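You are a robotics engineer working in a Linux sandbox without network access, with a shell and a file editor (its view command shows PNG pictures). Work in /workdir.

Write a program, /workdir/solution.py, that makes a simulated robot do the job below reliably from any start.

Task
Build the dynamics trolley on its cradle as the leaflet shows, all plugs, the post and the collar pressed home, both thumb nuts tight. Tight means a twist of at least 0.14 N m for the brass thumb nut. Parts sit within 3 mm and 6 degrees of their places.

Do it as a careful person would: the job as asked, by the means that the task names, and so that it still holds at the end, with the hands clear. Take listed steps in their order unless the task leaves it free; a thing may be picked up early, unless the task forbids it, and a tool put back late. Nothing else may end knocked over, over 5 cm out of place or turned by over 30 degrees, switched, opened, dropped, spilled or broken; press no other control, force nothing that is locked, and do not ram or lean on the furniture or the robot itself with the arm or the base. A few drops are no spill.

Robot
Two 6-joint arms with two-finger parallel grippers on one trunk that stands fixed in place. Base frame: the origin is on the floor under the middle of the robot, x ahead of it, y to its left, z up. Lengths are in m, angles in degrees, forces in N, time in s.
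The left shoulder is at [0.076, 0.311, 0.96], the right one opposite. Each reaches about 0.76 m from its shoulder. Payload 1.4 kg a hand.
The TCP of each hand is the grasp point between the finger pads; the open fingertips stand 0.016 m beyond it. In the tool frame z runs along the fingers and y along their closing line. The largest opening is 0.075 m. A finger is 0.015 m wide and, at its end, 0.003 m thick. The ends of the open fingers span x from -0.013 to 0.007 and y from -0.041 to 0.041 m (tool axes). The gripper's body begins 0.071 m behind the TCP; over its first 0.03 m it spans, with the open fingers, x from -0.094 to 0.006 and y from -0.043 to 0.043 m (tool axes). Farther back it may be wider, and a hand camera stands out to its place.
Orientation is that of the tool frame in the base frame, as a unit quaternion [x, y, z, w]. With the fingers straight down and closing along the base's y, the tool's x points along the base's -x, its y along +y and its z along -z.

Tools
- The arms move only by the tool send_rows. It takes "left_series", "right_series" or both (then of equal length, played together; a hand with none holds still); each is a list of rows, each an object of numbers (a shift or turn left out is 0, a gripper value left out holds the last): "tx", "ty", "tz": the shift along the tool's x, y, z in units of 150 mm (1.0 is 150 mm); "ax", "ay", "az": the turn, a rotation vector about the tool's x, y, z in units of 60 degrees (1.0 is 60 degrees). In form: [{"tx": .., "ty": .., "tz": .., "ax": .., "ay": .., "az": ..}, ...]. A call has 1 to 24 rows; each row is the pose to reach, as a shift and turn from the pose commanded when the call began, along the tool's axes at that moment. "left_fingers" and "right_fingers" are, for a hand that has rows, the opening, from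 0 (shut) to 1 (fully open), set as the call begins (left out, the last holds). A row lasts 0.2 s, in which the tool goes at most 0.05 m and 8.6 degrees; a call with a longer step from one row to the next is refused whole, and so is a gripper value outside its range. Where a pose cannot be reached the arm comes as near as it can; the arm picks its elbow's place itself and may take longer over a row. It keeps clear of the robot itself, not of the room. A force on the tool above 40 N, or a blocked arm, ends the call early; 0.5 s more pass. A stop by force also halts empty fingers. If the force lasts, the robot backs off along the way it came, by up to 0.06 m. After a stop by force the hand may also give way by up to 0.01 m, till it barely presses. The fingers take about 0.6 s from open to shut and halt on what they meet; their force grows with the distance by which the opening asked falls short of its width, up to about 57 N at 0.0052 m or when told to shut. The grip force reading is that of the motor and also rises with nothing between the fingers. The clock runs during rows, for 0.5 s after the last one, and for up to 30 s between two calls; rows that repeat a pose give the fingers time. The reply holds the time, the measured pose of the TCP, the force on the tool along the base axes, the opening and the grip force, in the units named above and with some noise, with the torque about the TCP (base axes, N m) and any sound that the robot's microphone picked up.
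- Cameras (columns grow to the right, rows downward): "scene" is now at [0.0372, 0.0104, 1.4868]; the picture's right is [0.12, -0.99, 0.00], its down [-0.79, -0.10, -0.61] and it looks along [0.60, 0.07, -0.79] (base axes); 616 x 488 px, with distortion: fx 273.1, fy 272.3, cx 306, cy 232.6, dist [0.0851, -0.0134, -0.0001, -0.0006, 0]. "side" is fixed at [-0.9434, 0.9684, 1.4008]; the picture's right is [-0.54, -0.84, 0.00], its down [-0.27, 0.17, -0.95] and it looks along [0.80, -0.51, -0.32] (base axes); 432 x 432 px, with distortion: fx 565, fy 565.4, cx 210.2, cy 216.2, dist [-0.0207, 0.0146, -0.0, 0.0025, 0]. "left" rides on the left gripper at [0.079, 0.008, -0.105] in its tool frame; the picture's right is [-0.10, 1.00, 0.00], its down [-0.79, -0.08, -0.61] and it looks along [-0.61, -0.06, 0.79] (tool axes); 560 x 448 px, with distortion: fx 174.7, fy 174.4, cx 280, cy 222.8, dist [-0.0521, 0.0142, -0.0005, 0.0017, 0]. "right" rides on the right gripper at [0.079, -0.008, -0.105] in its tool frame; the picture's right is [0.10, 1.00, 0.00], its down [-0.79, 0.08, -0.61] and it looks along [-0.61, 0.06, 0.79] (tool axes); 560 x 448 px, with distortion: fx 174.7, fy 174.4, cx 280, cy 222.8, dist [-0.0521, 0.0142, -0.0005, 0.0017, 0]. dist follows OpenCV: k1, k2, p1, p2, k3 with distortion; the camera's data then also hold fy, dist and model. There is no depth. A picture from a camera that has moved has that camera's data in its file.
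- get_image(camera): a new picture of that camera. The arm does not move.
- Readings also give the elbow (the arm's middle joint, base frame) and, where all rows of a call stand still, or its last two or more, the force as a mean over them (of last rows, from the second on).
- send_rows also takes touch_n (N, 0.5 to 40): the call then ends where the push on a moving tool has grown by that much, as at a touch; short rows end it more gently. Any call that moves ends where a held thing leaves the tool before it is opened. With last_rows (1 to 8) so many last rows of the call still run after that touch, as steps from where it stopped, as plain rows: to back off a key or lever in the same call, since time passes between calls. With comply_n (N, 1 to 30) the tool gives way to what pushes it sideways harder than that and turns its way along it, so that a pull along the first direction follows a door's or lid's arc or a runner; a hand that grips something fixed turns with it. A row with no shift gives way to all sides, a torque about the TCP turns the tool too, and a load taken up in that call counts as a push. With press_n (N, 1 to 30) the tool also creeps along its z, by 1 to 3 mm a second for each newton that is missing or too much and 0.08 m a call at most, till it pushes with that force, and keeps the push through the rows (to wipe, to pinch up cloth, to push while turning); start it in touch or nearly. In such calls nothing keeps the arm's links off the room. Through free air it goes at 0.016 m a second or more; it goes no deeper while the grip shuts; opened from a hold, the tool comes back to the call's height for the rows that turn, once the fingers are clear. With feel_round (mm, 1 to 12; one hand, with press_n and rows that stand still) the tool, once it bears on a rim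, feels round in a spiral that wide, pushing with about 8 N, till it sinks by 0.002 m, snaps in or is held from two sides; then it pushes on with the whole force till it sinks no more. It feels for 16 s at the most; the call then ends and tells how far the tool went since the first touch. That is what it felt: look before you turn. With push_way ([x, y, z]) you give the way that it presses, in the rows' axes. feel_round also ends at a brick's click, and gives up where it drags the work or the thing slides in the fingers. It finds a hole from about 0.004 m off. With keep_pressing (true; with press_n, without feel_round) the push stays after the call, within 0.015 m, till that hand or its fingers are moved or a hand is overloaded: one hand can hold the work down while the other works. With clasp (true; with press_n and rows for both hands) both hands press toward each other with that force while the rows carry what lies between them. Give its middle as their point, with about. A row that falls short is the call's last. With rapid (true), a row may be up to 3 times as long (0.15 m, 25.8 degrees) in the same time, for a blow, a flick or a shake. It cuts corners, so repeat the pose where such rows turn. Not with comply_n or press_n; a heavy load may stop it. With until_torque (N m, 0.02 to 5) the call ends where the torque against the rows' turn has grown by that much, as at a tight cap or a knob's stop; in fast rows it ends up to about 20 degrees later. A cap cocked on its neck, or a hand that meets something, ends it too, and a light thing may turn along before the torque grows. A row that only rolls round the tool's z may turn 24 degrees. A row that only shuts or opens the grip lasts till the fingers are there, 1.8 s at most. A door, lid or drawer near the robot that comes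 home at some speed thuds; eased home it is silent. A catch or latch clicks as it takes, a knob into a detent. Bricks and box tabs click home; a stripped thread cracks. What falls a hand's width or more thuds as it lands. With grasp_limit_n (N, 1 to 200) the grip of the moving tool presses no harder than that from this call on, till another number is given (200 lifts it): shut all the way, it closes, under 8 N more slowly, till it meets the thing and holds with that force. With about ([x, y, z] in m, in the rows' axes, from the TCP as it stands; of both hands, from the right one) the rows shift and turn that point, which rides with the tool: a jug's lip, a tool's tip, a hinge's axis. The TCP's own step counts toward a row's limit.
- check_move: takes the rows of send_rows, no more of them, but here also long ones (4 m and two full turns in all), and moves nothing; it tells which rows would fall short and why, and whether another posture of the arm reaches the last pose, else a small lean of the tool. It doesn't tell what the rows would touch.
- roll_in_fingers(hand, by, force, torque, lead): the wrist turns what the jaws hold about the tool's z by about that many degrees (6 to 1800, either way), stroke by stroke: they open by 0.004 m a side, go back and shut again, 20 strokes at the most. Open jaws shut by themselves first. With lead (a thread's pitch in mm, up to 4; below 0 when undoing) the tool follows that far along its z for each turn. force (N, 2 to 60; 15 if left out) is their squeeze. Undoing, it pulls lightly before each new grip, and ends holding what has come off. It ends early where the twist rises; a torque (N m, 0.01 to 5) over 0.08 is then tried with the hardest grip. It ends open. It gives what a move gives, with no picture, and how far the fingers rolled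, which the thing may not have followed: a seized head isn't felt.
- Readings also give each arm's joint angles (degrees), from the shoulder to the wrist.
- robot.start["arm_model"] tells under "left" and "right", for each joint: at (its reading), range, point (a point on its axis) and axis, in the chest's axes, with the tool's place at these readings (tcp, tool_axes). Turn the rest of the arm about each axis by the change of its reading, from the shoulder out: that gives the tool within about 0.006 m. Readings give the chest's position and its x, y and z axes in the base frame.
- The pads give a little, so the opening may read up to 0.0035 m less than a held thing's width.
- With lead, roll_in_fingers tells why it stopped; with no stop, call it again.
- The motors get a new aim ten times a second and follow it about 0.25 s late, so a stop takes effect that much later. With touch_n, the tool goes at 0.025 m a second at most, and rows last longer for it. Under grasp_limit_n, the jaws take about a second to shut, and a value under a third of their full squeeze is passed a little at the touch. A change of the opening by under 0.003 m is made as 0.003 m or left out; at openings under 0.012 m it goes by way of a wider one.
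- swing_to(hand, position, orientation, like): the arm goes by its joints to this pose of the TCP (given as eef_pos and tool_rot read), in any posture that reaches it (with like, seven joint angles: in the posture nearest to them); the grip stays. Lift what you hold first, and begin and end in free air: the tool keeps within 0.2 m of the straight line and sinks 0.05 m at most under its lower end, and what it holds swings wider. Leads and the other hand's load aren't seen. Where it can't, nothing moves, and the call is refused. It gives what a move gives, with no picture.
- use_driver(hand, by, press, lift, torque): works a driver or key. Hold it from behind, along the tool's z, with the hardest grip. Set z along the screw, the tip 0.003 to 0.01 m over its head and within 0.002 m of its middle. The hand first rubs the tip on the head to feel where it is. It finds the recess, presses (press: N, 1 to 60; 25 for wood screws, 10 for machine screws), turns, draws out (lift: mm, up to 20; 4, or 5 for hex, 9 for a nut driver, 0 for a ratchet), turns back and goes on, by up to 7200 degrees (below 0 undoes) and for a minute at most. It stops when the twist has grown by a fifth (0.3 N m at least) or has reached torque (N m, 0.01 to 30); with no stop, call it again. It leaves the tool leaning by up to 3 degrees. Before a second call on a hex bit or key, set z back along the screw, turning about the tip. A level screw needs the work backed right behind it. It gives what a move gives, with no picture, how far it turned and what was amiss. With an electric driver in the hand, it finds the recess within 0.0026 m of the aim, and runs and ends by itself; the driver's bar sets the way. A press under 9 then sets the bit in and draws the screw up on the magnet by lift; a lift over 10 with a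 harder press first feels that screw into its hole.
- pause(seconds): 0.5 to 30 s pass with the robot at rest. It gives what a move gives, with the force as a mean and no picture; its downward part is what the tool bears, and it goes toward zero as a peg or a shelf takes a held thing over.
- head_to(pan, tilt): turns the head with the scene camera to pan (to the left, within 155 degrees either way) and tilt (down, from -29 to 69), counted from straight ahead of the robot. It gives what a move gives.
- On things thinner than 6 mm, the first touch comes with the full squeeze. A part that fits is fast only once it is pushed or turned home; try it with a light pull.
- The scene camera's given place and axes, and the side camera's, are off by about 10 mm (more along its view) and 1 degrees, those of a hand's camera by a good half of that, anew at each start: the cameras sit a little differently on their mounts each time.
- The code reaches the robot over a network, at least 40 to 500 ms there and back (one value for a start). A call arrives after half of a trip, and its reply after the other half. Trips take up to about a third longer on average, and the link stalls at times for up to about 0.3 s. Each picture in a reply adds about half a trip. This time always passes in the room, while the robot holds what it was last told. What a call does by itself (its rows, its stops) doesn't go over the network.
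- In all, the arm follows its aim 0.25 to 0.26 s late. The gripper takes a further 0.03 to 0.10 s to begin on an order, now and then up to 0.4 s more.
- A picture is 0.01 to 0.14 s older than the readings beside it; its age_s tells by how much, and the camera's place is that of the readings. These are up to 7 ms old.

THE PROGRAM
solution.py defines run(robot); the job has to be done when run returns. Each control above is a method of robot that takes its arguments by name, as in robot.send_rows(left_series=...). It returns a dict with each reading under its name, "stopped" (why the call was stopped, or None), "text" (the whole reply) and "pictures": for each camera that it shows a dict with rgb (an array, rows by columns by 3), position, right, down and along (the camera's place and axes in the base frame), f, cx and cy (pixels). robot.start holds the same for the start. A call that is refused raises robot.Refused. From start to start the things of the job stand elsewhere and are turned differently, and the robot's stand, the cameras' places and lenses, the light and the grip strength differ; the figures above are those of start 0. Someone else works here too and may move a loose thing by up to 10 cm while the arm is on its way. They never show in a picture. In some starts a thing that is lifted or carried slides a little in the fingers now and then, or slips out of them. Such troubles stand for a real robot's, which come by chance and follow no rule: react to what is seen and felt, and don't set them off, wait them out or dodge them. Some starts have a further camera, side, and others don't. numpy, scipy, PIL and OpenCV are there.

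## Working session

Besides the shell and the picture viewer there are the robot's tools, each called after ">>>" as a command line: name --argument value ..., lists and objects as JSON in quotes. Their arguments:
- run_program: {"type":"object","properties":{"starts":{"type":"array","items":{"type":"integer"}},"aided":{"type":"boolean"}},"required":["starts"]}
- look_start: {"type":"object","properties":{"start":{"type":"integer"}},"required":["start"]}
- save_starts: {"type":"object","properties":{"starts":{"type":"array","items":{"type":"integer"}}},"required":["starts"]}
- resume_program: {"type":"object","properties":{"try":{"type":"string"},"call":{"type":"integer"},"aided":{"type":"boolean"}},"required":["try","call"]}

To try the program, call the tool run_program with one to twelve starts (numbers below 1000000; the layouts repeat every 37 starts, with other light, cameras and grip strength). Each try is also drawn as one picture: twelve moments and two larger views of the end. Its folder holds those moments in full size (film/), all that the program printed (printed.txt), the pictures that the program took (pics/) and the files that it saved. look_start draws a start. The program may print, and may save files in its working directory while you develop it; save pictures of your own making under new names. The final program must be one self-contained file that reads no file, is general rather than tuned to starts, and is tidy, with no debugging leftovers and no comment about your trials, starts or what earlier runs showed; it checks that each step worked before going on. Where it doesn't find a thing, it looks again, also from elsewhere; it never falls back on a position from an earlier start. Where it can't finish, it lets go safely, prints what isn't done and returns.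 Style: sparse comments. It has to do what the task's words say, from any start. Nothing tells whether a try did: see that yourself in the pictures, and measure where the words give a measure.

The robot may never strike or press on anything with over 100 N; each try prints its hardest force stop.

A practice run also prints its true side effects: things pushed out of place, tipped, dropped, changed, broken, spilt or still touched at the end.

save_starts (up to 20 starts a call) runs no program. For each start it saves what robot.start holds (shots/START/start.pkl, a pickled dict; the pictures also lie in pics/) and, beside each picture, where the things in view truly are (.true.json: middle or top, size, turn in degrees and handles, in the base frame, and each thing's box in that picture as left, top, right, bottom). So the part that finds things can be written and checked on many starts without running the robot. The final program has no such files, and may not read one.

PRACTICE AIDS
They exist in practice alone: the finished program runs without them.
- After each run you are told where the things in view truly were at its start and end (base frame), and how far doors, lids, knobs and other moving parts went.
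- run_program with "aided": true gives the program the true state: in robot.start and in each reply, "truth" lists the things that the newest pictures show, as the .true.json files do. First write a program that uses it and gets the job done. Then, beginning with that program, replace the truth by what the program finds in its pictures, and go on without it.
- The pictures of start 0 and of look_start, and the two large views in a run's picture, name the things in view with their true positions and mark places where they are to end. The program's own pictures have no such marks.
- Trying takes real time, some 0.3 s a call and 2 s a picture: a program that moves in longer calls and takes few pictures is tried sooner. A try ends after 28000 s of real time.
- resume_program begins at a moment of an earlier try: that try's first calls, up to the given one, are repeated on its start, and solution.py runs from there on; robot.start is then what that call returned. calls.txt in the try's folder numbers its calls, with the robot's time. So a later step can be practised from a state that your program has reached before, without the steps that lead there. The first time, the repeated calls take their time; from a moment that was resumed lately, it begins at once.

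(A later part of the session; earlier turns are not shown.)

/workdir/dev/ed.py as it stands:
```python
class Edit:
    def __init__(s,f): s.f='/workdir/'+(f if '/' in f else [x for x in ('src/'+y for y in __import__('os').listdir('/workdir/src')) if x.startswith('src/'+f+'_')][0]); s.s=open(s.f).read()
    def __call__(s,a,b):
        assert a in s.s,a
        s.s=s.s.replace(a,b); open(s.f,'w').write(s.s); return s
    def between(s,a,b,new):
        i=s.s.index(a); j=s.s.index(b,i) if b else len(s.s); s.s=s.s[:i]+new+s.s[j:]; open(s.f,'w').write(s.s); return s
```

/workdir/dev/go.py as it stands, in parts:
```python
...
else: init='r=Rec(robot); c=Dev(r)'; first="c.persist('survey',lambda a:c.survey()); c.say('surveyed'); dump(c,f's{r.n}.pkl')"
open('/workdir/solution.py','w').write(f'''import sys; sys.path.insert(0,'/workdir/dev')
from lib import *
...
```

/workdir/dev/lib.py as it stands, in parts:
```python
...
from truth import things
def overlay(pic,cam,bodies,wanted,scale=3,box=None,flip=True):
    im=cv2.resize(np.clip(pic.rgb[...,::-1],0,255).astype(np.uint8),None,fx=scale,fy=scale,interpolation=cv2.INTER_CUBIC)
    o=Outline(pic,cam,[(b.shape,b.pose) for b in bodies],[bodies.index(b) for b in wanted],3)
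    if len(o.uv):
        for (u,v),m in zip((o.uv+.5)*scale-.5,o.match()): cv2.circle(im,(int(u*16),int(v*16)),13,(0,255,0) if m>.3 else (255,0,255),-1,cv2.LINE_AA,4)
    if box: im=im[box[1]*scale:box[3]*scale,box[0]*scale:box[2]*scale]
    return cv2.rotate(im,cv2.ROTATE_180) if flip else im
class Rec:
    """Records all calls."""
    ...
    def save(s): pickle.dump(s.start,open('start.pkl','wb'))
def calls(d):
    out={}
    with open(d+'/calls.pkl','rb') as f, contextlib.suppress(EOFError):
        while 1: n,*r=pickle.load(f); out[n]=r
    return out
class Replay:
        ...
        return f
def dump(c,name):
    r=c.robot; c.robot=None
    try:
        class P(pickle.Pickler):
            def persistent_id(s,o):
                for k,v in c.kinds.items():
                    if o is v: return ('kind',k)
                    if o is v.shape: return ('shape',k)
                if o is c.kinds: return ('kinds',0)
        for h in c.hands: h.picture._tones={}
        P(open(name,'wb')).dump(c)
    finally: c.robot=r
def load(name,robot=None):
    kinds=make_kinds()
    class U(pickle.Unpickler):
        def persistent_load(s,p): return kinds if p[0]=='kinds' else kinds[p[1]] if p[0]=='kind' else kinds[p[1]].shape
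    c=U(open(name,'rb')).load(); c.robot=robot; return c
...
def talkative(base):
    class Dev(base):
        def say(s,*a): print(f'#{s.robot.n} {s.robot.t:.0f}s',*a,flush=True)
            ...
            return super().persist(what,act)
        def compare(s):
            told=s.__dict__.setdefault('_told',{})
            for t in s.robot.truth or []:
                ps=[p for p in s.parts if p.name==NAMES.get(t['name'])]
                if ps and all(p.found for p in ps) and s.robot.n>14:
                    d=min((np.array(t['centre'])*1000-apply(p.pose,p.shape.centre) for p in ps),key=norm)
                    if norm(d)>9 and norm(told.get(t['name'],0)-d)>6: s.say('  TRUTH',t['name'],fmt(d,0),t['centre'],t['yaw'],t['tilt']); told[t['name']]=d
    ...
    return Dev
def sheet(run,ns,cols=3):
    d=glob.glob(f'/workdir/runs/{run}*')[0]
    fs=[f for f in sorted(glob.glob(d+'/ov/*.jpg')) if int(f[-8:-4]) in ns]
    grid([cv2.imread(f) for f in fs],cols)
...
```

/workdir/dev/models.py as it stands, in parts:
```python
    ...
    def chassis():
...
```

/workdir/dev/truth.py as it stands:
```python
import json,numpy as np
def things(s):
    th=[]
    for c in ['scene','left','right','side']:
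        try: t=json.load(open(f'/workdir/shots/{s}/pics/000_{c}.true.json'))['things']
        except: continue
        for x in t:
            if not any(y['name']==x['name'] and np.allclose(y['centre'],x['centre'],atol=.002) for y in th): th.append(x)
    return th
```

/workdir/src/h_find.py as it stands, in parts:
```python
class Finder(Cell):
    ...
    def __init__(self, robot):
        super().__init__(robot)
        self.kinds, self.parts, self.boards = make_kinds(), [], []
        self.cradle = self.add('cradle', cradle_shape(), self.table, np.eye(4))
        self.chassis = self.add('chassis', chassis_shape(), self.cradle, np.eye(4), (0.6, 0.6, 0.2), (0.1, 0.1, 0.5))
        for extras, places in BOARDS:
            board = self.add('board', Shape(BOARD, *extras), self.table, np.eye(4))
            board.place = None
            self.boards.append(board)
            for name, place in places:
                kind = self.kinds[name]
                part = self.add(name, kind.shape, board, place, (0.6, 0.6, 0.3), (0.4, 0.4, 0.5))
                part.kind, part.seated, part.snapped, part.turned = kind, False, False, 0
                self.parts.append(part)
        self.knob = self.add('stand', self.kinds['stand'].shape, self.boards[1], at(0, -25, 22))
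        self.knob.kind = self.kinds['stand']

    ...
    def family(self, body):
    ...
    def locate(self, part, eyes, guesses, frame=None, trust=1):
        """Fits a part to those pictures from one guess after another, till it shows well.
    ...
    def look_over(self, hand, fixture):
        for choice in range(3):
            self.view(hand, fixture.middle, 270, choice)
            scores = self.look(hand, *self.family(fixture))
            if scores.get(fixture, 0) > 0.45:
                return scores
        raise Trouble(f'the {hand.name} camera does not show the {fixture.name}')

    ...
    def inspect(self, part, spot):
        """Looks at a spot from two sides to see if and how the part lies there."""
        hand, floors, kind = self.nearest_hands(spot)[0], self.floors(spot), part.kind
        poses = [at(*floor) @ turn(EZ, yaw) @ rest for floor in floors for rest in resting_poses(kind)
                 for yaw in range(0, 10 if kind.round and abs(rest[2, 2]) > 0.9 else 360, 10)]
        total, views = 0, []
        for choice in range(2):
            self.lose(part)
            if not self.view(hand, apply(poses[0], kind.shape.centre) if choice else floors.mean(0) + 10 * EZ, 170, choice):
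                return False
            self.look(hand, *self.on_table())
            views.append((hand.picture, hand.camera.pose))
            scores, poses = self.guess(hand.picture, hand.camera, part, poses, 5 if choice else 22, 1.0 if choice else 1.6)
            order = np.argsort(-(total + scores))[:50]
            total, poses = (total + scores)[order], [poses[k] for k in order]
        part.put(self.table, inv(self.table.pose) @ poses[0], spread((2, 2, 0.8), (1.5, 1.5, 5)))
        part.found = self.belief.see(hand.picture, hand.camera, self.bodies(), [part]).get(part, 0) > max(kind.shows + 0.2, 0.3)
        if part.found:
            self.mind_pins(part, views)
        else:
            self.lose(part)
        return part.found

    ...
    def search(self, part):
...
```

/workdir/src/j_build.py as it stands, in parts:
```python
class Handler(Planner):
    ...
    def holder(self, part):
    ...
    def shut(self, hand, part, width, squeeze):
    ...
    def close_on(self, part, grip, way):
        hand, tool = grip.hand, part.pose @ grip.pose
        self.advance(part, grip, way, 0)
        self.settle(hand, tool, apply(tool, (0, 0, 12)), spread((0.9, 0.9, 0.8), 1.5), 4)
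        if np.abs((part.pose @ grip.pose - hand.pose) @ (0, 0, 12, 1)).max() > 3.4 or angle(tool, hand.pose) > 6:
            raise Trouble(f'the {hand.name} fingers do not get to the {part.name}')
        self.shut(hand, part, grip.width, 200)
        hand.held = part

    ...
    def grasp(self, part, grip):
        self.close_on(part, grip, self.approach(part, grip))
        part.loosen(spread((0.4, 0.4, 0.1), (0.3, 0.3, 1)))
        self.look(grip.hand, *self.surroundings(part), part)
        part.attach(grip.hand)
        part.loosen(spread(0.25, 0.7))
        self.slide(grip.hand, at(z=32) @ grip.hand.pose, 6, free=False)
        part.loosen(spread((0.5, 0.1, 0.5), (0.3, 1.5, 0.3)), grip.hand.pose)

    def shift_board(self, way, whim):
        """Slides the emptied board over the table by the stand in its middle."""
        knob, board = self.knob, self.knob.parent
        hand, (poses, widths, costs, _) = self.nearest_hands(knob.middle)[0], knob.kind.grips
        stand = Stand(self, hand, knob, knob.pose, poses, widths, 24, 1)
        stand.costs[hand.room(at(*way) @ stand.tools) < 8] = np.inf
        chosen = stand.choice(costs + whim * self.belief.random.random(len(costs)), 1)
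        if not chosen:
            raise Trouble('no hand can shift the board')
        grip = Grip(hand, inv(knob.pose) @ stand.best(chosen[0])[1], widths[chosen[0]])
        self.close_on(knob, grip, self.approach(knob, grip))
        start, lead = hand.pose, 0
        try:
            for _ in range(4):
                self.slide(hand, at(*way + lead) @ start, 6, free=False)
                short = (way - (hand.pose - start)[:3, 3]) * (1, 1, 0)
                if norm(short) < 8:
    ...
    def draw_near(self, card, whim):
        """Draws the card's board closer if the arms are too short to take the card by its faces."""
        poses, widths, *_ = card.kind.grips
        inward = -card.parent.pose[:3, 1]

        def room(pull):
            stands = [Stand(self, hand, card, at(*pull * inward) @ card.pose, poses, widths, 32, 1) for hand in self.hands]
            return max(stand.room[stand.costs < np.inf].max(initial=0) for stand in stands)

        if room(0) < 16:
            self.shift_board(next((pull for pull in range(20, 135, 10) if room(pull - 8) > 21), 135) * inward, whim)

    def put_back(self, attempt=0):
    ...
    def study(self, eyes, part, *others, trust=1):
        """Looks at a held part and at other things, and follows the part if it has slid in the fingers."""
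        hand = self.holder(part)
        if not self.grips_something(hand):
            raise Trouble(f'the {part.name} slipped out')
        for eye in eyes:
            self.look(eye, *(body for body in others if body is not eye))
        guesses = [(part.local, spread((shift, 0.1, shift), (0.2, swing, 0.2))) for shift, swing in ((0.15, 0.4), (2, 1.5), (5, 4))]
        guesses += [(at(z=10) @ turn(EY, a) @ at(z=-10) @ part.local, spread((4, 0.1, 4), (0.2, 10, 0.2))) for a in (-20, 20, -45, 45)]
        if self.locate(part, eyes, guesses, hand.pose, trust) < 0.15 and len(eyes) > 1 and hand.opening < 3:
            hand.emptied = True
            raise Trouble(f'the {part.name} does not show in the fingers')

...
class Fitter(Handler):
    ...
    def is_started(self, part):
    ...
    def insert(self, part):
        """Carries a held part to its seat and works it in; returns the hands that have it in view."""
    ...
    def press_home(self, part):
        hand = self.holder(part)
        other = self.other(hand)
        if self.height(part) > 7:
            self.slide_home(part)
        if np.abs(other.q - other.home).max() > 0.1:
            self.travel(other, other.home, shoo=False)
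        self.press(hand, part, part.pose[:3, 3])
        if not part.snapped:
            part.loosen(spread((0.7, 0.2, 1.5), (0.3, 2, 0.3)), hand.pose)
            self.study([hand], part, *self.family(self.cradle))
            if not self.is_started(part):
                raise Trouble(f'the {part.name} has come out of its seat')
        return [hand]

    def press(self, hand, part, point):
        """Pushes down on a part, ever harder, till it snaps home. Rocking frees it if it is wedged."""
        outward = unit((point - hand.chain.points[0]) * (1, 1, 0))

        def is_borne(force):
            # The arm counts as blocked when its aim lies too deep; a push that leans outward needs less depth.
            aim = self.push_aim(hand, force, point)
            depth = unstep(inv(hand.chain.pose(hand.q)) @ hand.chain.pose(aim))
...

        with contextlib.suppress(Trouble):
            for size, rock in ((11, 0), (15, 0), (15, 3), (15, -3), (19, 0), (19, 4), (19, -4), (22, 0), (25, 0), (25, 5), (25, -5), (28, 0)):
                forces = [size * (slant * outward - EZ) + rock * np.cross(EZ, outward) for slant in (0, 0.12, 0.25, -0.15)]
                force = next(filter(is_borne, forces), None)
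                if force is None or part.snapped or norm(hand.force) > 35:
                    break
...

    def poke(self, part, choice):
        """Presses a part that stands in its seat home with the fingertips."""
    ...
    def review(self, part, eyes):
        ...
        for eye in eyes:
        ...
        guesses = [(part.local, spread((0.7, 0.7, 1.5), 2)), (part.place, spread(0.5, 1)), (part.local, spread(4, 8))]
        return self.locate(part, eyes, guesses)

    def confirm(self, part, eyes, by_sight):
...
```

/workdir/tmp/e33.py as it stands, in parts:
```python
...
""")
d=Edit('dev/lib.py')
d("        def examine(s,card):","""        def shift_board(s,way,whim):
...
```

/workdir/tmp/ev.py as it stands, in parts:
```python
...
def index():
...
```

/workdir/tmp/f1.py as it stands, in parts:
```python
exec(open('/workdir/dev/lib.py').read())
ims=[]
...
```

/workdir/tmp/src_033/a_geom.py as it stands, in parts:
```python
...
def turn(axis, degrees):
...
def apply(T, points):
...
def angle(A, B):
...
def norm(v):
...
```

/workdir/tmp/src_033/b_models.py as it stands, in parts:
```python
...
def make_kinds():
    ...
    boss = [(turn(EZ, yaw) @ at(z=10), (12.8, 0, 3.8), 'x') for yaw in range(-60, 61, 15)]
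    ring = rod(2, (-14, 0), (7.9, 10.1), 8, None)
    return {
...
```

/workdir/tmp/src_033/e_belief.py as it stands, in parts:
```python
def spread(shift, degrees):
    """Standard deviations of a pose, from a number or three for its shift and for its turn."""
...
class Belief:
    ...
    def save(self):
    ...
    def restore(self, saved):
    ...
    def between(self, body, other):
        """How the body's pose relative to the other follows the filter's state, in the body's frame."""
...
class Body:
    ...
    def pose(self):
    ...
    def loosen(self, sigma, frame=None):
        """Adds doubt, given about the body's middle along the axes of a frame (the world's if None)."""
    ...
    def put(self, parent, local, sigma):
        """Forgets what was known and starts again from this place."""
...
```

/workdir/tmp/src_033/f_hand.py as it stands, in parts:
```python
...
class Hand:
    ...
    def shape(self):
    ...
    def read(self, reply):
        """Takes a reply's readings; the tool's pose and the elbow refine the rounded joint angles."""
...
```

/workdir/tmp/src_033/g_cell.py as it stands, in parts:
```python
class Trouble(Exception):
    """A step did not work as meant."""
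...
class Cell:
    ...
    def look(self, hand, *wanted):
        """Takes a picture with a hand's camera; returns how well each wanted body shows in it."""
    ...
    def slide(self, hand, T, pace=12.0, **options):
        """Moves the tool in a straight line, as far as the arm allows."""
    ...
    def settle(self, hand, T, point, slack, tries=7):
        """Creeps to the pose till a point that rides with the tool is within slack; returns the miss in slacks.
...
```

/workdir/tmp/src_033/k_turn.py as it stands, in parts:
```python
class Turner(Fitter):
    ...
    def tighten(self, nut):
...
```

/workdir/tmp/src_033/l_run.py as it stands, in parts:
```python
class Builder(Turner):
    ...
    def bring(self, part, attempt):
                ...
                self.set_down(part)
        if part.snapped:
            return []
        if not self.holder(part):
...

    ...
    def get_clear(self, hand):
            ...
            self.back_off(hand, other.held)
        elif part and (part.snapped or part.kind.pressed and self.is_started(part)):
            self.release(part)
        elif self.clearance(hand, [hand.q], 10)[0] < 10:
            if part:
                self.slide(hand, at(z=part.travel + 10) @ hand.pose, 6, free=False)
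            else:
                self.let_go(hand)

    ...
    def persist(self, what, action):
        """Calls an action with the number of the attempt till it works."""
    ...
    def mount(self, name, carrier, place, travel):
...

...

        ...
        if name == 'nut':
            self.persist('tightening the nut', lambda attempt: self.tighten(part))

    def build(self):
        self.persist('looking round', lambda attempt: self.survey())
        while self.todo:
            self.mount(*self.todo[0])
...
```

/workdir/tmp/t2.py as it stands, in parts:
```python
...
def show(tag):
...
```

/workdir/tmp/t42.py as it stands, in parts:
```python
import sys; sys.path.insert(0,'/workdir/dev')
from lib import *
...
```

```bash
cd /workdir && cat > tmp/e43.py <<'EOF'
import sys; sys.path.insert(0,'/workdir/dev')
from ed import Edit
Edit('b')("ring = rod(2, (-14, 0), (7.9, 10.1), 8, None)","ring = rod(2, (-17, 0), (7.9, 10.1), 8, None)")
Edit('h')("part.kind, part.seated, part.snapped, part.turned = kind, False, False, 0",
"part.kind, part.turned = kind, 0\n                part.seated = part.snapped = part.forced = part.stuck = False")
j=Edit('j')
j.between("        self.settle(hand, tool, apply(tool, (0, 0, 12)), spread((0.9, 0.9, 0.8), 1.5), 4)","        self.shut(hand, part, grip.width, 200)",
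'''        for slack in (spread((0.9, 0.9, 0.8), 1.5), spread(2.2, 3.5)):
            self.settle(hand, tool, apply(tool, (0, 0, 12)), slack, 4)
            if np.abs((tool - hand.pose) @ (0, 0, 12, 1)).max() < 3.4 and angle(tool, hand.pose) < 6:
                break
        else:
            raise Trouble(f'the {hand.name} fingers do not get to the {part.name}')
''')
j('''        part.loosen(spread(0.25, 0.7))
        self.slide(grip.hand, at(z=32) @ grip.hand.pose, 6, free=False)
        part.loosen(spread((0.5, 0.1, 0.5), (0.3, 1.5, 0.3)), grip.hand.pose)
''','''        part.loosen(spread(0.25, 0.7))
        self.draw_out(part)
        self.slide(grip.hand, at(z=32) @ grip.hand.pose, 6, free=False)
        part.loosen(spread((0.5, 0.1, 0.5), (0.3, 1.5, 0.3)), grip.hand.pose)

    def draw_out(self, part):
        """Lifts a plug that was pressed in vain by a little. If the trolley comes along, it is set down again."""
        hand, start, seat = self.holder(part), self.holder(part).pose, part.carrier.pose @ part.place
        if not part.forced or norm((part.pose - seat)[:3, 3]) > 25:
            return
        self.slide(hand, at(z=part.travel + 6) @ start, 4, free=False)
        saved = self.belief.save()
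        self.chassis.loosen(spread((2, 2, 5), (3, 3, 1)))
        self.look(hand, *self.family(self.cradle))
        part.forced, part.stuck = False, (part.carrier.pose @ part.place - seat)[2, 3] > 4
        self.belief.restore(saved)
        if part.stuck:
            self.slide(hand, start, 4, free=False)
            raise Trouble(f'the {part.name} is stuck')
''')
j('''        inward = -card.parent.pose[:3, 1]
''','''        middle, inward = card.parent.pose[:3, 3], -card.parent.pose[:3, 1]
        pulls = [pull for pull in range(20, 140, 10) if (middle + pull * inward)[0] > max(self.table.shape.low[0, 0] + 45, 355)]
''')
j('''        if room(0) < 16:
            self.shift_board(next((pull for pull in range(20, 135, 10) if room(pull - 8) > 21), 135) * inward, whim)
''','''        if pulls and room(0) < 22:
            self.shift_board(next((pull for pull in pulls if room(pull - 8) > 28), pulls[-1]) * inward, whim)
''')
j('''        guesses = [(part.local, spread((shift, 0.1, shift), (0.2, swing, 0.2))) for shift, swing in ((0.15, 0.4), (2, 1.5), (5, 4))]
        guesses += [(at(z=10) @ turn(EY, a) @ at(z=-10) @ part.local, spread((4, 0.1, 4), (0.2, 10, 0.2))) for a in (-20, 20, -45, 45)]
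''','''        swings = (0.4, 0.5, 0.7) if part.kind.pressed else (0.4, 1.5, 4)
        guesses = [(part.local, spread((shift, 0.1, shift), (0.2, swing, 0.2))) for shift, swing in zip((0.15, 2, 5), swings)]
        if part.kind.shows > 0:
            guesses += [(at(z=10) @ turn(EY, a) @ at(z=-10) @ part.local, spread((4, 0.1, 4), (0.2, 10, 0.2))) for a in (-20, 20, -45, 45)]
''')
j('''            if not self.is_started(part):
                raise Trouble(f'the {part.name} has come out of its seat')
''','''            if not self.is_started(part):
                self.draw_out(part)
                raise Trouble(f'the {part.name} has come out of its seat')
''')
j('''        with contextlib.suppress(Trouble):
            for size, rock in''','''        part.forced = True
        with contextlib.suppress(Trouble):
            for size, rock in''')
j("if force is None or part.snapped or norm(hand.force) > 35:","if force is None or part.snapped and size > 11 or norm(hand.force) > 35:")
j('''        return self.locate(part, eyes, guesses)
''','''        return self.locate(part, eyes, guesses[:3 if part.kind.shows > 0 else 2])
''')
j('''        for choice in range(2):
            if part.kind.pressed and not part.snapped and self.is_started(part):
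''','''        for choice in range(3):
            if part.stuck and not self.is_started(part):
                part.put(part.carrier, at(z=part.travel / 2) @ part.place, spread(1, 1))
            if part.kind.pressed and not part.snapped and self.is_started(part):
''')
l=Edit('l')
l("        if part.snapped:\n            return []","        if part.snapped or part.stuck:\n            return []")
l("elif part and (part.snapped or part.kind.pressed and self.is_started(part)):","elif part and (part.snapped or part.stuck or part.kind.pressed and self.is_started(part)):")
l('''            if part:
                self.slide(hand, at(z=part.travel + 10) @ hand.pose, 6, free=False)
''','''            if part:
                self.draw_out(part)
                self.slide(hand, at(z=part.travel + 10) @ hand.pose, 6, free=False)
''')
l('''            self.persist('tightening the nut', lambda attempt: self.tighten(part))
''','''            self.persist('tightening the nut', lambda attempt: self.tighten(part))
        if name == 'clip':
            # A plug can snap in a little aslant, which would show on the card.
            self.persist('pressing the clip flat', lambda attempt: attempt > 1 or self.poke(part, attempt))
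''')
EOF
python3 tmp/e43.py && sed -n 1,60p src/e_belief.py && cd tmp && OMP_NUM_THREADS=1 python3 t42.py
```

```text
def spread(shift, degrees):
    """Standard deviations of a pose, from a number or three for its shift and for its turn."""
    return np.r_[np.ones(3) * shift, np.ones(3) * np.radians(degrees)]


class Belief:
    """One Kalman filter over all poses and over the errors of the arms and cameras."""

    def __init__(self):
        self.cover = np.zeros((0, 0))
        self.owners = []
        self.random = np.random.default_rng(0)

    def enrol(self, owner, sigma):
        n = len(self.cover)
        self.cover = np.pad(self.cover, (0, len(sigma)))
        self.cover[n:, n:] = np.diag(np.square(sigma))
        self.owners.append(owner)
        return slice(n, n + len(sigma))

    def nudge(self, change):
        for owner in self.owners:
            owner.nudge(change[owner.slot])

    def save(self):
        return self.cover.copy(), [(owner.parent, owner.local.copy()) for owner in self.owners]

    def restore(self, saved):
        self.cover = saved[0].copy()
        for owner, (parent, local) in zip(self.owners, saved[1]):
            owner.parent, owner.local = parent, local.copy()

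    def between(self, body, other):
        """How the body's pose relative to the other follows the filter's state, in the body's frame."""
        return twist_map(inv(body.pose)) @ (body.twists() - other.twists())

    def doubt(self, body, other):
        A = self.between(body, other)
        return A @ self.cover @ A.T

    def learn(self, A, gap, sigma):
        gain = np.linalg.solve(A @ self.cover @ A.T + np.diag(np.square(sigma)), A @ self.cover).T
        self.nudge(gain @ gap)
        self.cover -= gain @ A @ self.cover
        self.cover = (self.cover + self.cover.T) / 2

    def search(self, picture, camera, bodies, group, anchor):
        """Tries many poses of the group within its doubt; returns the best as a step in the anchor's frame."""
        scene = [(b.shape, b.pose) for b in bodies]
        wanted = [bodies.index(b) for b in group]
        frame, view, doubt = anchor.pose, camera.pose, self.doubt(anchor, camera)
        best, cloud, prior = np.eye(4), 1.7 * doubt, np.linalg.pinv(doubt, 1e-12)
        for blur, count in ((2.5, 3000), (1.6, 1500), (1.0, 900), (0.7, 500)):
            move = frame @ best @ inv(frame)
            for k in wanted:
                scene[k] = bodies[k].shape, move @ bodies[k].pose
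            outline = Outline(picture, view, scene, wanted, 2.0, 1.6)
            if len(outline.uv) < 10:
                break
            pick = self.random.permutation(len(outline.uv))[:200]
[1.57, -2.8, -0.11, 3.02, -2.9, 1.18, 4.53, -1.09]
```

View /workdir/tmp/a.png

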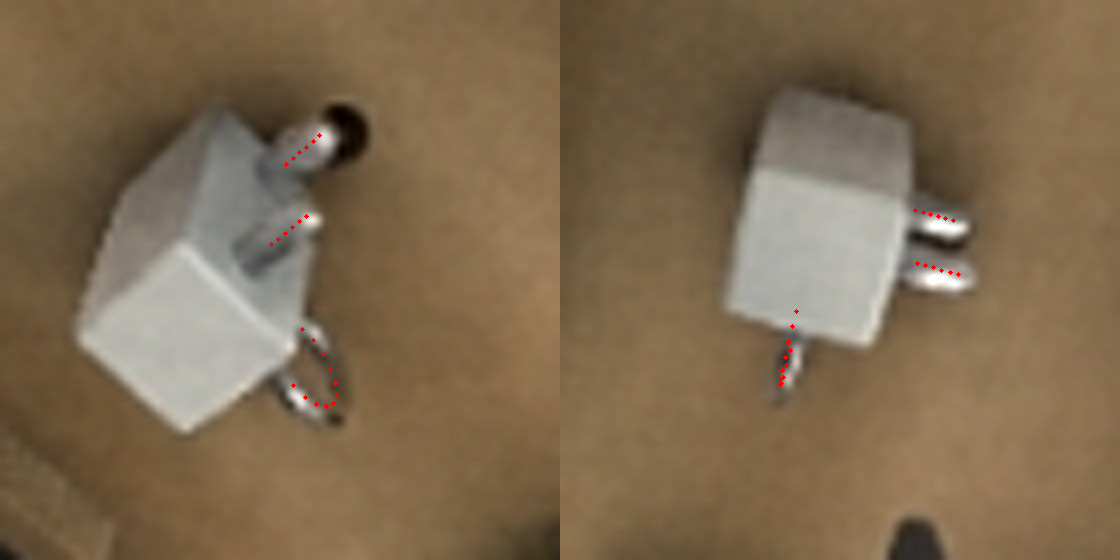

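```bash
cd /workdir && sed -n 60,176p src/e_belief.py
```

```text
            pick = self.random.permutation(len(outline.uv))[:200]
            steps = self.random.multivariate_normal(np.zeros(6), cloud, count, check_valid='ignore')
            steps[0] = 0
            shifts = np.einsum('nij,kj->kni', outline.motion()[pick] @ twist_map(frame @ best), steps)
            if blur > 1 and np.median(norm(shifts)) < 1.2 * blur:
                continue
            total = steps + unstep(best)
            score = outline.match(outline.uv[pick] + shifts, blur, 1.2 * blur + 0.7, pick).mean(1)
            top = np.argsort(0.002 * ((total @ prior) * total).sum(1) - score)[:25]
            best, cloud = best @ step(steps[top[0]]), np.cov(steps[top].T) + 0.02 * cloud
        return unstep(best)

    def fit(self, picture, camera, bodies, group):
        """Matches a group that moves as one to the picture; returns how well each body shows."""
        saved, anchor, n = self.save(), group[0], len(self.cover)
        wanted = [bodies.index(b) for b in group]

        def trace():
            return Outline(picture, camera.pose, [(b.shape, b.pose) for b in bodies], wanted)

        outline, total = trace(), np.zeros(n)
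        if len(outline.uv) < 10:
            return {}
        A = self.between(anchor, camera)
        motion = outline.motion() @ twist_map(anchor.pose) @ A
        if np.median(((motion @ self.cover) * motion).sum((1, 2))) > 1.0:
            found = self.search(picture, camera, bodies, group, anchor)
            total = self.cover @ A.T @ np.linalg.solve(A @ self.cover @ A.T + 1e-12 * np.eye(6), found)
            self.nudge(total)
            outline = trace()
        for reach in (3, 2, 2):
            if len(outline.uv) < 10:
                self.restore(saved)
                return {}
            offset, weight = outline.measure(outline.uv, reach)
            across = np.einsum('ni,nij->nj', outline.normal, outline.motion())
            members = [(outline.body == k, bodies[k].twists() - camera.twists()) for k in wanted if k in outline.body]
            change = np.zeros(n)
            for _ in range(4):
                H, g = np.zeros((n, n)), np.zeros(n)
                for own, twists in members:
                    J, r = across[own], offset[own]
                    w = weight[own] / (1 + ((r - J @ (twists @ change)) / (reach / 3)) ** 2)
                    w /= 0.3 ** 2 * (1 + w.sum() / 60)
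                    # Blur may swell or shrink a whole outline, so its size says little.
                    swell = J.T @ w / (w.sum() + 0.25 ** -2)
                    H += twists.T @ (J.T @ (J * w[:, None]) - np.outer(swell, J.T @ w)) @ twists
                    g += twists.T @ (J.T @ (w * r) - swell * (w @ r))
                after = np.linalg.solve(np.eye(n) + self.cover @ H, self.cover)
                change = after @ (g + H @ total) - total
            self.nudge(change)
            total += change
            outline = trace()
            if norm(change @ np.swapaxes(motion, 1, 2)).max() < 0.4:
                break
        match = outline.match() if len(outline.uv) else np.zeros(0)
        if len(match) < 10 or match.mean() < 0.22:
            self.restore(saved)
            return {b: 0.0 for b in group}
        self.cover = (after + after.T) / 2
        return {bodies[k]: match[outline.body == k].mean() for k in wanted if (outline.body == k).sum() >= 8}

    def see(self, picture, camera, bodies, wanted):
        """Learns from one picture, group by group, the large and well known things first."""
        todo, scores = list(wanted), {}
        while todo:
            anchor = todo[0]
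            slack = [np.diag(self.doubt(b, anchor)) @ np.repeat([1, b.shape.radius ** 2], 3) for b in todo]
            group = [b for b, s in zip(todo, slack) if s < 2.0 ** 2]
            scores.update(self.fit(picture, camera, bodies, group))
            todo = [b for b in todo if b not in group]
        return scores


class Body:
    """A rigid thing, placed relative to its parent."""

    def __init__(self, belief, name, shape, parent, local, sigma):
        self.belief, self.name, self.shape, self.parent, self.local = belief, name, shape, parent, local.copy()
        self.slot = belief.enrol(self, sigma)

    @property
    def pose(self):
        return self.local if self.parent is None else self.parent.pose @ self.local

    @property
    def middle(self):
        return apply(self.pose, self.shape.centre) if self.shape else self.pose[:3, 3]

    def nudge(self, change):
        self.local = self.local @ step(change)

    def twists(self):
        out = np.zeros((6, len(self.belief.cover))) if self.parent is None else self.parent.twists()
        out[:, self.slot] = twist_map(self.pose)
        return out

    def attach(self, parent):
        """Gives the body a new parent and leaves it where it is."""
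        F = np.eye(len(self.belief.cover))
        F[self.slot] = self.belief.between(self, parent)
        self.belief.cover = F @ self.belief.cover @ F.T
        self.parent, self.local = parent, inv(parent.pose) @ self.pose

    def loosen(self, sigma, frame=None):
        """Adds doubt, given about the body's middle along the axes of a frame (the world's if None)."""
        axes = at(*self.middle)
        if frame is not None:
            axes[:3, :3] = frame[:3, :3]
        G = twist_map(inv(self.pose) @ axes) * sigma
        self.belief.cover[self.slot, self.slot] += G @ G.T

    def put(self, parent, local, sigma):
        """Forgets what was known and starts again from this place."""
        self.parent, self.local = parent, local.copy()
        self.belief.cover[self.slot] = self.belief.cover[:, self.slot] = 0
        self.loosen(sigma)
```

```bash
cd /workdir && sed -i 's/ring = rod(2, (-17, 0)/ring = rod(2, (-18, 0)/' src/b_models.py && cd tmp && (OMP_NUM_THREADS=1 timeout 280 python3 all.py 0 2 14 7 5 > o1.txt 2>&1 & OMP_NUM_THREADS=1 timeout 280 python3 all.py 0 9 30 3 17 > o2.txt 2>&1; wait); cat o1.txt o2.txt | tr '|' '\n' | grep -E '^[0-9]|tow|card|!!|Error|Trace' | cut -c1-150
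```

```text
2 [590  50] whee:10L50 119mm100d 
 tow :10RxLxRxLx20 144mm64d 
 card:30RyLy70 157mm94d face1.00 69
14 [590  50] whee:20L50 125mm122d 
 tow :30RxLxRxLx20 144mm64d 
 card:30RyLy70 155mm94d face0.96 44
7 [440  50] whee:5L10 145mm105d 
 tow :40Ry40 128mm140d 
 card:40Ry40 127mm101d face0.80 44
5 [ 540 -100] whee:60R0 177mm88d 
 tow :30Rx30 128mm69d 
 card:30Ry30 129mm74d face0.97 44
9 [590   0] whee:42L42 151mm68d 
 tow :20RxLxRxLx30 171mm55d 
 card:30RyLy70 156mm92d face1.00 59
30 [590 100] whee:30L45 119mm101d 
 tow :20RxLxRxLx20 171mm56d 
 card:30RyLy40 158mm84d face1.00 50
3 [490 100] whee:5L10 172mm89d 
 tow :60Ly60 114mm137d 
 card:15RyLy30 156mm119d face0.86 52
17 [540 100] whee:10L25 151mm116d 
 tow :50RyLy40 113mm74d 
 card:15RyLy40 156mm90d face0.99 48
```

```bash
cd /workdir && sed -n 1,30p src/a_geom.py; sed -n 1,142p src/c_view.py | grep -n "class \|def \|np.float" | head -40; ls runs/033_start113 | head -20; du -sh runs; df -h /workdir | tail -1; free -m
```

```text
"""Builds the dynamics trolley. Lengths are in mm, poses are 4 x 4 matrices."""
import bisect
import collections
import contextlib
import functools
import heapq
import itertools

import cv2
import numpy as np
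from scipy.optimize import least_squares
from scipy.spatial import ConvexHull
from scipy.spatial.transform import Rotation

EX, EY, EZ = np.eye(3)
HANDS = ('left', 'right')


def at(x=0.0, y=0.0, z=0.0):
    T = np.eye(4)
    T[:3, 3] = x, y, z
    return T


def step(d):
    """The pose for a shift d[:3] and a rotation vector d[3:]."""
    T = at(*d[:3])
    T[:3, :3] = cv2.Rodrigues(np.array(d[3:], float))[0]
    return T

1:def tone(rgb):
3:    log = np.log(rgb + np.float32(14))
4:    return log @ np.array([[0.2, 0.9, -0.45], [0.25, -0.9, -0.45], [0.1, 0, 0.9]], np.float32)
7:def likeness(tones, colour):
11:def lookup(image, uv):
12:    flat = np.asarray(uv, np.float32).reshape(-1, 2)
13:    padded = np.zeros((len(flat) // 512 * 512 + 512, 2), np.float32)
19:class Picture:
20:    def __init__(self, data):
21:        self.rgb = np.asarray(data['rgb'], np.float32)
30:    def tones(self, blur):
35:    def project(self, points):
47:    def rays(self, uv):
52:    def slopes(self, camera, points):
58:    def inside(self, uv, margin=3):
62:class Outline:
65:    def __init__(self, picture, camera, bodies, wanted, spacing=2.0, width=1.6):
100:        self.body, self.points, self.shade = body[keep], points[keep], shade[keep].astype(np.float32)
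103:        self.contrast = tone(self.outer.astype(np.float32)) - tone(self.inner.astype(np.float32))
105:    def motion(self):
109:    def contrasts(self, uv, blur, reach, pick=slice(None)):
117:    def match(self, uv=None, blur=0.7, reach=1.5, pick=slice(None)):
123:    def measure(self, uv, reach):
calls.pkl
calls.txt
film
film.png
log.txt
ov
pics
printed.txt
raw
s1030.pkl
s1083.pkl
s1126.pkl
s1180.pkl
s1258.pkl
s1350.pkl
s1428.pkl
s151.pkl
s1592.pkl
s18.pkl
s203.pkl
18G	runs
/dev/vda        252G   23G   60G  28% /
               total        used        free      shared  buff/cache   available
Mem:            3984         397        3418          13         439        3587
Swap:              0           0           0
```

```bash
cd /workdir && grep -H "PLAN tow eye" runs/033_*/log.txt | cut -c1-170; head -c 600 runs/033_start113/calls.txt; ls runs/033_start113/pics | wc -l; du -sh runs/033_start113/*/ 
```

```text
runs/033_start113/log.txt:#334 482s PLAN tow eye 15.6 [('r', 17, 10), ('l', 17, 90), ('r', 17, 150), ('l', 17, 20)] 3s
runs/033_start117/log.txt:#318 532s PLAN tow eye 10.9 [('r', 31, 49), ('l', 31, 41)] 2s
runs/033_start120/log.txt:#321 616s PLAN tow eye 14.7 [('r', 17, 20), ('l', 17, 90), ('r', 17, 60)] 2s
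runs/033_start125/log.txt:#371 697s PLAN tow eye 15.7 [('r', 17, 30), ('l', 17, 90), ('r', 17, 150), ('l', 17, 20)] 2s
runs/033_start126/log.txt:#544 780s PLAN tow eye 5.9 [('r', 17, 49)] 2s
runs/033_start126/log.txt:#574 835s PLAN tow eye 8.3 [('r', 17, 21), ('l', 17, 119)] 0s
runs/033_start126/log.txt:#765 1206s PLAN tow eye inf [] 0s
runs/033_start126/log.txt:#784 1256s PLAN tow eye inf [] 0s
runs/033_start126/log.txt:#883 1516s PLAN tow eye inf [] 0s
runs/033_start132/log.txt:#839 1107s PLAN tow eye 7.0 [('r', 17, 50)] 2s
runs/033_start141/log.txt:#359 748s PLAN tow eye 15.6 [('r', 17, 21), ('l', 17, 89), ('r', 17, 151), ('l', 17, 21)] 2s
runs/033_start144/log.txt:#388 602s PLAN tow eye 6.2 [('r', 17, 50)] 2s
1 1.0 s swing_to
2 1.8 s swing_to
3 3.5 s send_rows
4 6.9 s send_rows
5 8.0 s head_to
6 8.1 s get_image
7 14.1 s send_rows
8 14.2 s get_image
9 19.6 s send_rows
10 19.7 s get_image
11 25.6 s send_rows
12 26.8 s send_rows
13 30.9 s send_rows
14 31.1 s get_image
15 34.9 s send_rows
16 35.0 s get_image
17 40.9 s send_rows
18 41.7 s send_rows
19 49.6 s send_rows
20 49.8 s get_image
21 51.1 s send_rows
22 52.8 s send_rows
23 52.9 s get_image
24 54.2 s send_rows
25 55.3 s send_rows
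26 57.1 s send_rows
27 58.1 s send_rows
28 59.2 s send_rows
29 60.2 s send_rows
30 61.2 s send_rows
31 62.2 s send_rows548
2.2M	runs/033_start113/film/
13M	runs/033_start113/ov/
83M	runs/033_start113/pics/
196M	runs/033_start113/raw/
```

```bash
cd /workdir && cat > dev/build.py <<'EOF'
"""python3 dev/build.py [dbg]: joins src/*.py into solution.py; dbg adds the recorder and the log"""
import glob,sys,re
parts=[open(f).read().strip('\n') for f in sorted(glob.glob('/workdir/src/*.py'))]
text='\n\n\n'.join(parts)+'\n'
if len(sys.argv)>1:
    lib=open('/workdir/dev/lib.py').read(); show=open('/workdir/dev/show.py').read()
    def cut(s,a,b): return s[s.index(a):s.index(b)]
    lab=re.search(r'def lab\(.*?(?=\ndef |\Z)',show,re.S).group(0)
    text+='\n\nimport sys,os,pickle,time,traceback\n'+lab+'\n'+cut(lib,'def overlay','def calls')+cut(lib,'def dump','def load')+cut(lib,'def fmt','def sheet')+'''
_run=run; Builder=talkative(Builder)
def run(robot):
    with open('log.txt','w') as f, contextlib.redirect_stdout(f):
        try: _run(Rec(robot))
        except Exception: traceback.print_exc(file=sys.stdout)
    print(''.join(l for l in open('log.txt') if not l.startswith('#'))[-1200:])
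'''
open('/workdir/solution.py','w').write(text)
EOF
cat > tmp/e44.py <<'EOF'
import sys; sys.path.insert(0,'/workdir/dev')
from ed import Edit
e=Edit('dev/lib.py')
e("                if o is c.kinds: return ('kinds',0)\n","                if o is c.kinds: return ('kinds',0)\n                if isinstance(o,type) and globals().get(o.__name__) is o: return ('cls',o.__name__)\n")
e("def persistent_load(s,p): return kinds if","def persistent_load(s,p): return globals()[p[1]] if p[0]=='cls' else kinds if")
e("        def compare(s):","""        def mount(s,name,*a):
            super().mount(name,*a); s.say('DONE',len(STEPS)-len(s.todo),name,f'cpu {time.process_time():.0f}')
            try: dump(s,f's{s.robot.n}.pkl')
            except Exception as e: s.say('no dump',repr(e))
        def draw_out(s,part):
            if part.forced: s.say('DRAW OUT',part.name)
            super().draw_out(part)
        def compare(s):""")
EOF
python3 tmp/e44.py; grep -n "def lab" -A4 dev/show.py; python3 dev/build.py dbg && python3 -c "
import runpy; g=runpy.run_path('solution.py'); print(g['Builder'], g['lab'])"; rm -rf tmp/src_036; cp -r src tmp/src_036
```

```text
17:def lab(im,t):
18-    im=np.ascontiguousarray(im); cv2.putText(im,str(t),(4,16),0,.55,(0,255,255),1,cv2.LINE_AA); return im
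<class '<run_path>.Dev'> <function lab at 0x7fe9e79aac00>
```

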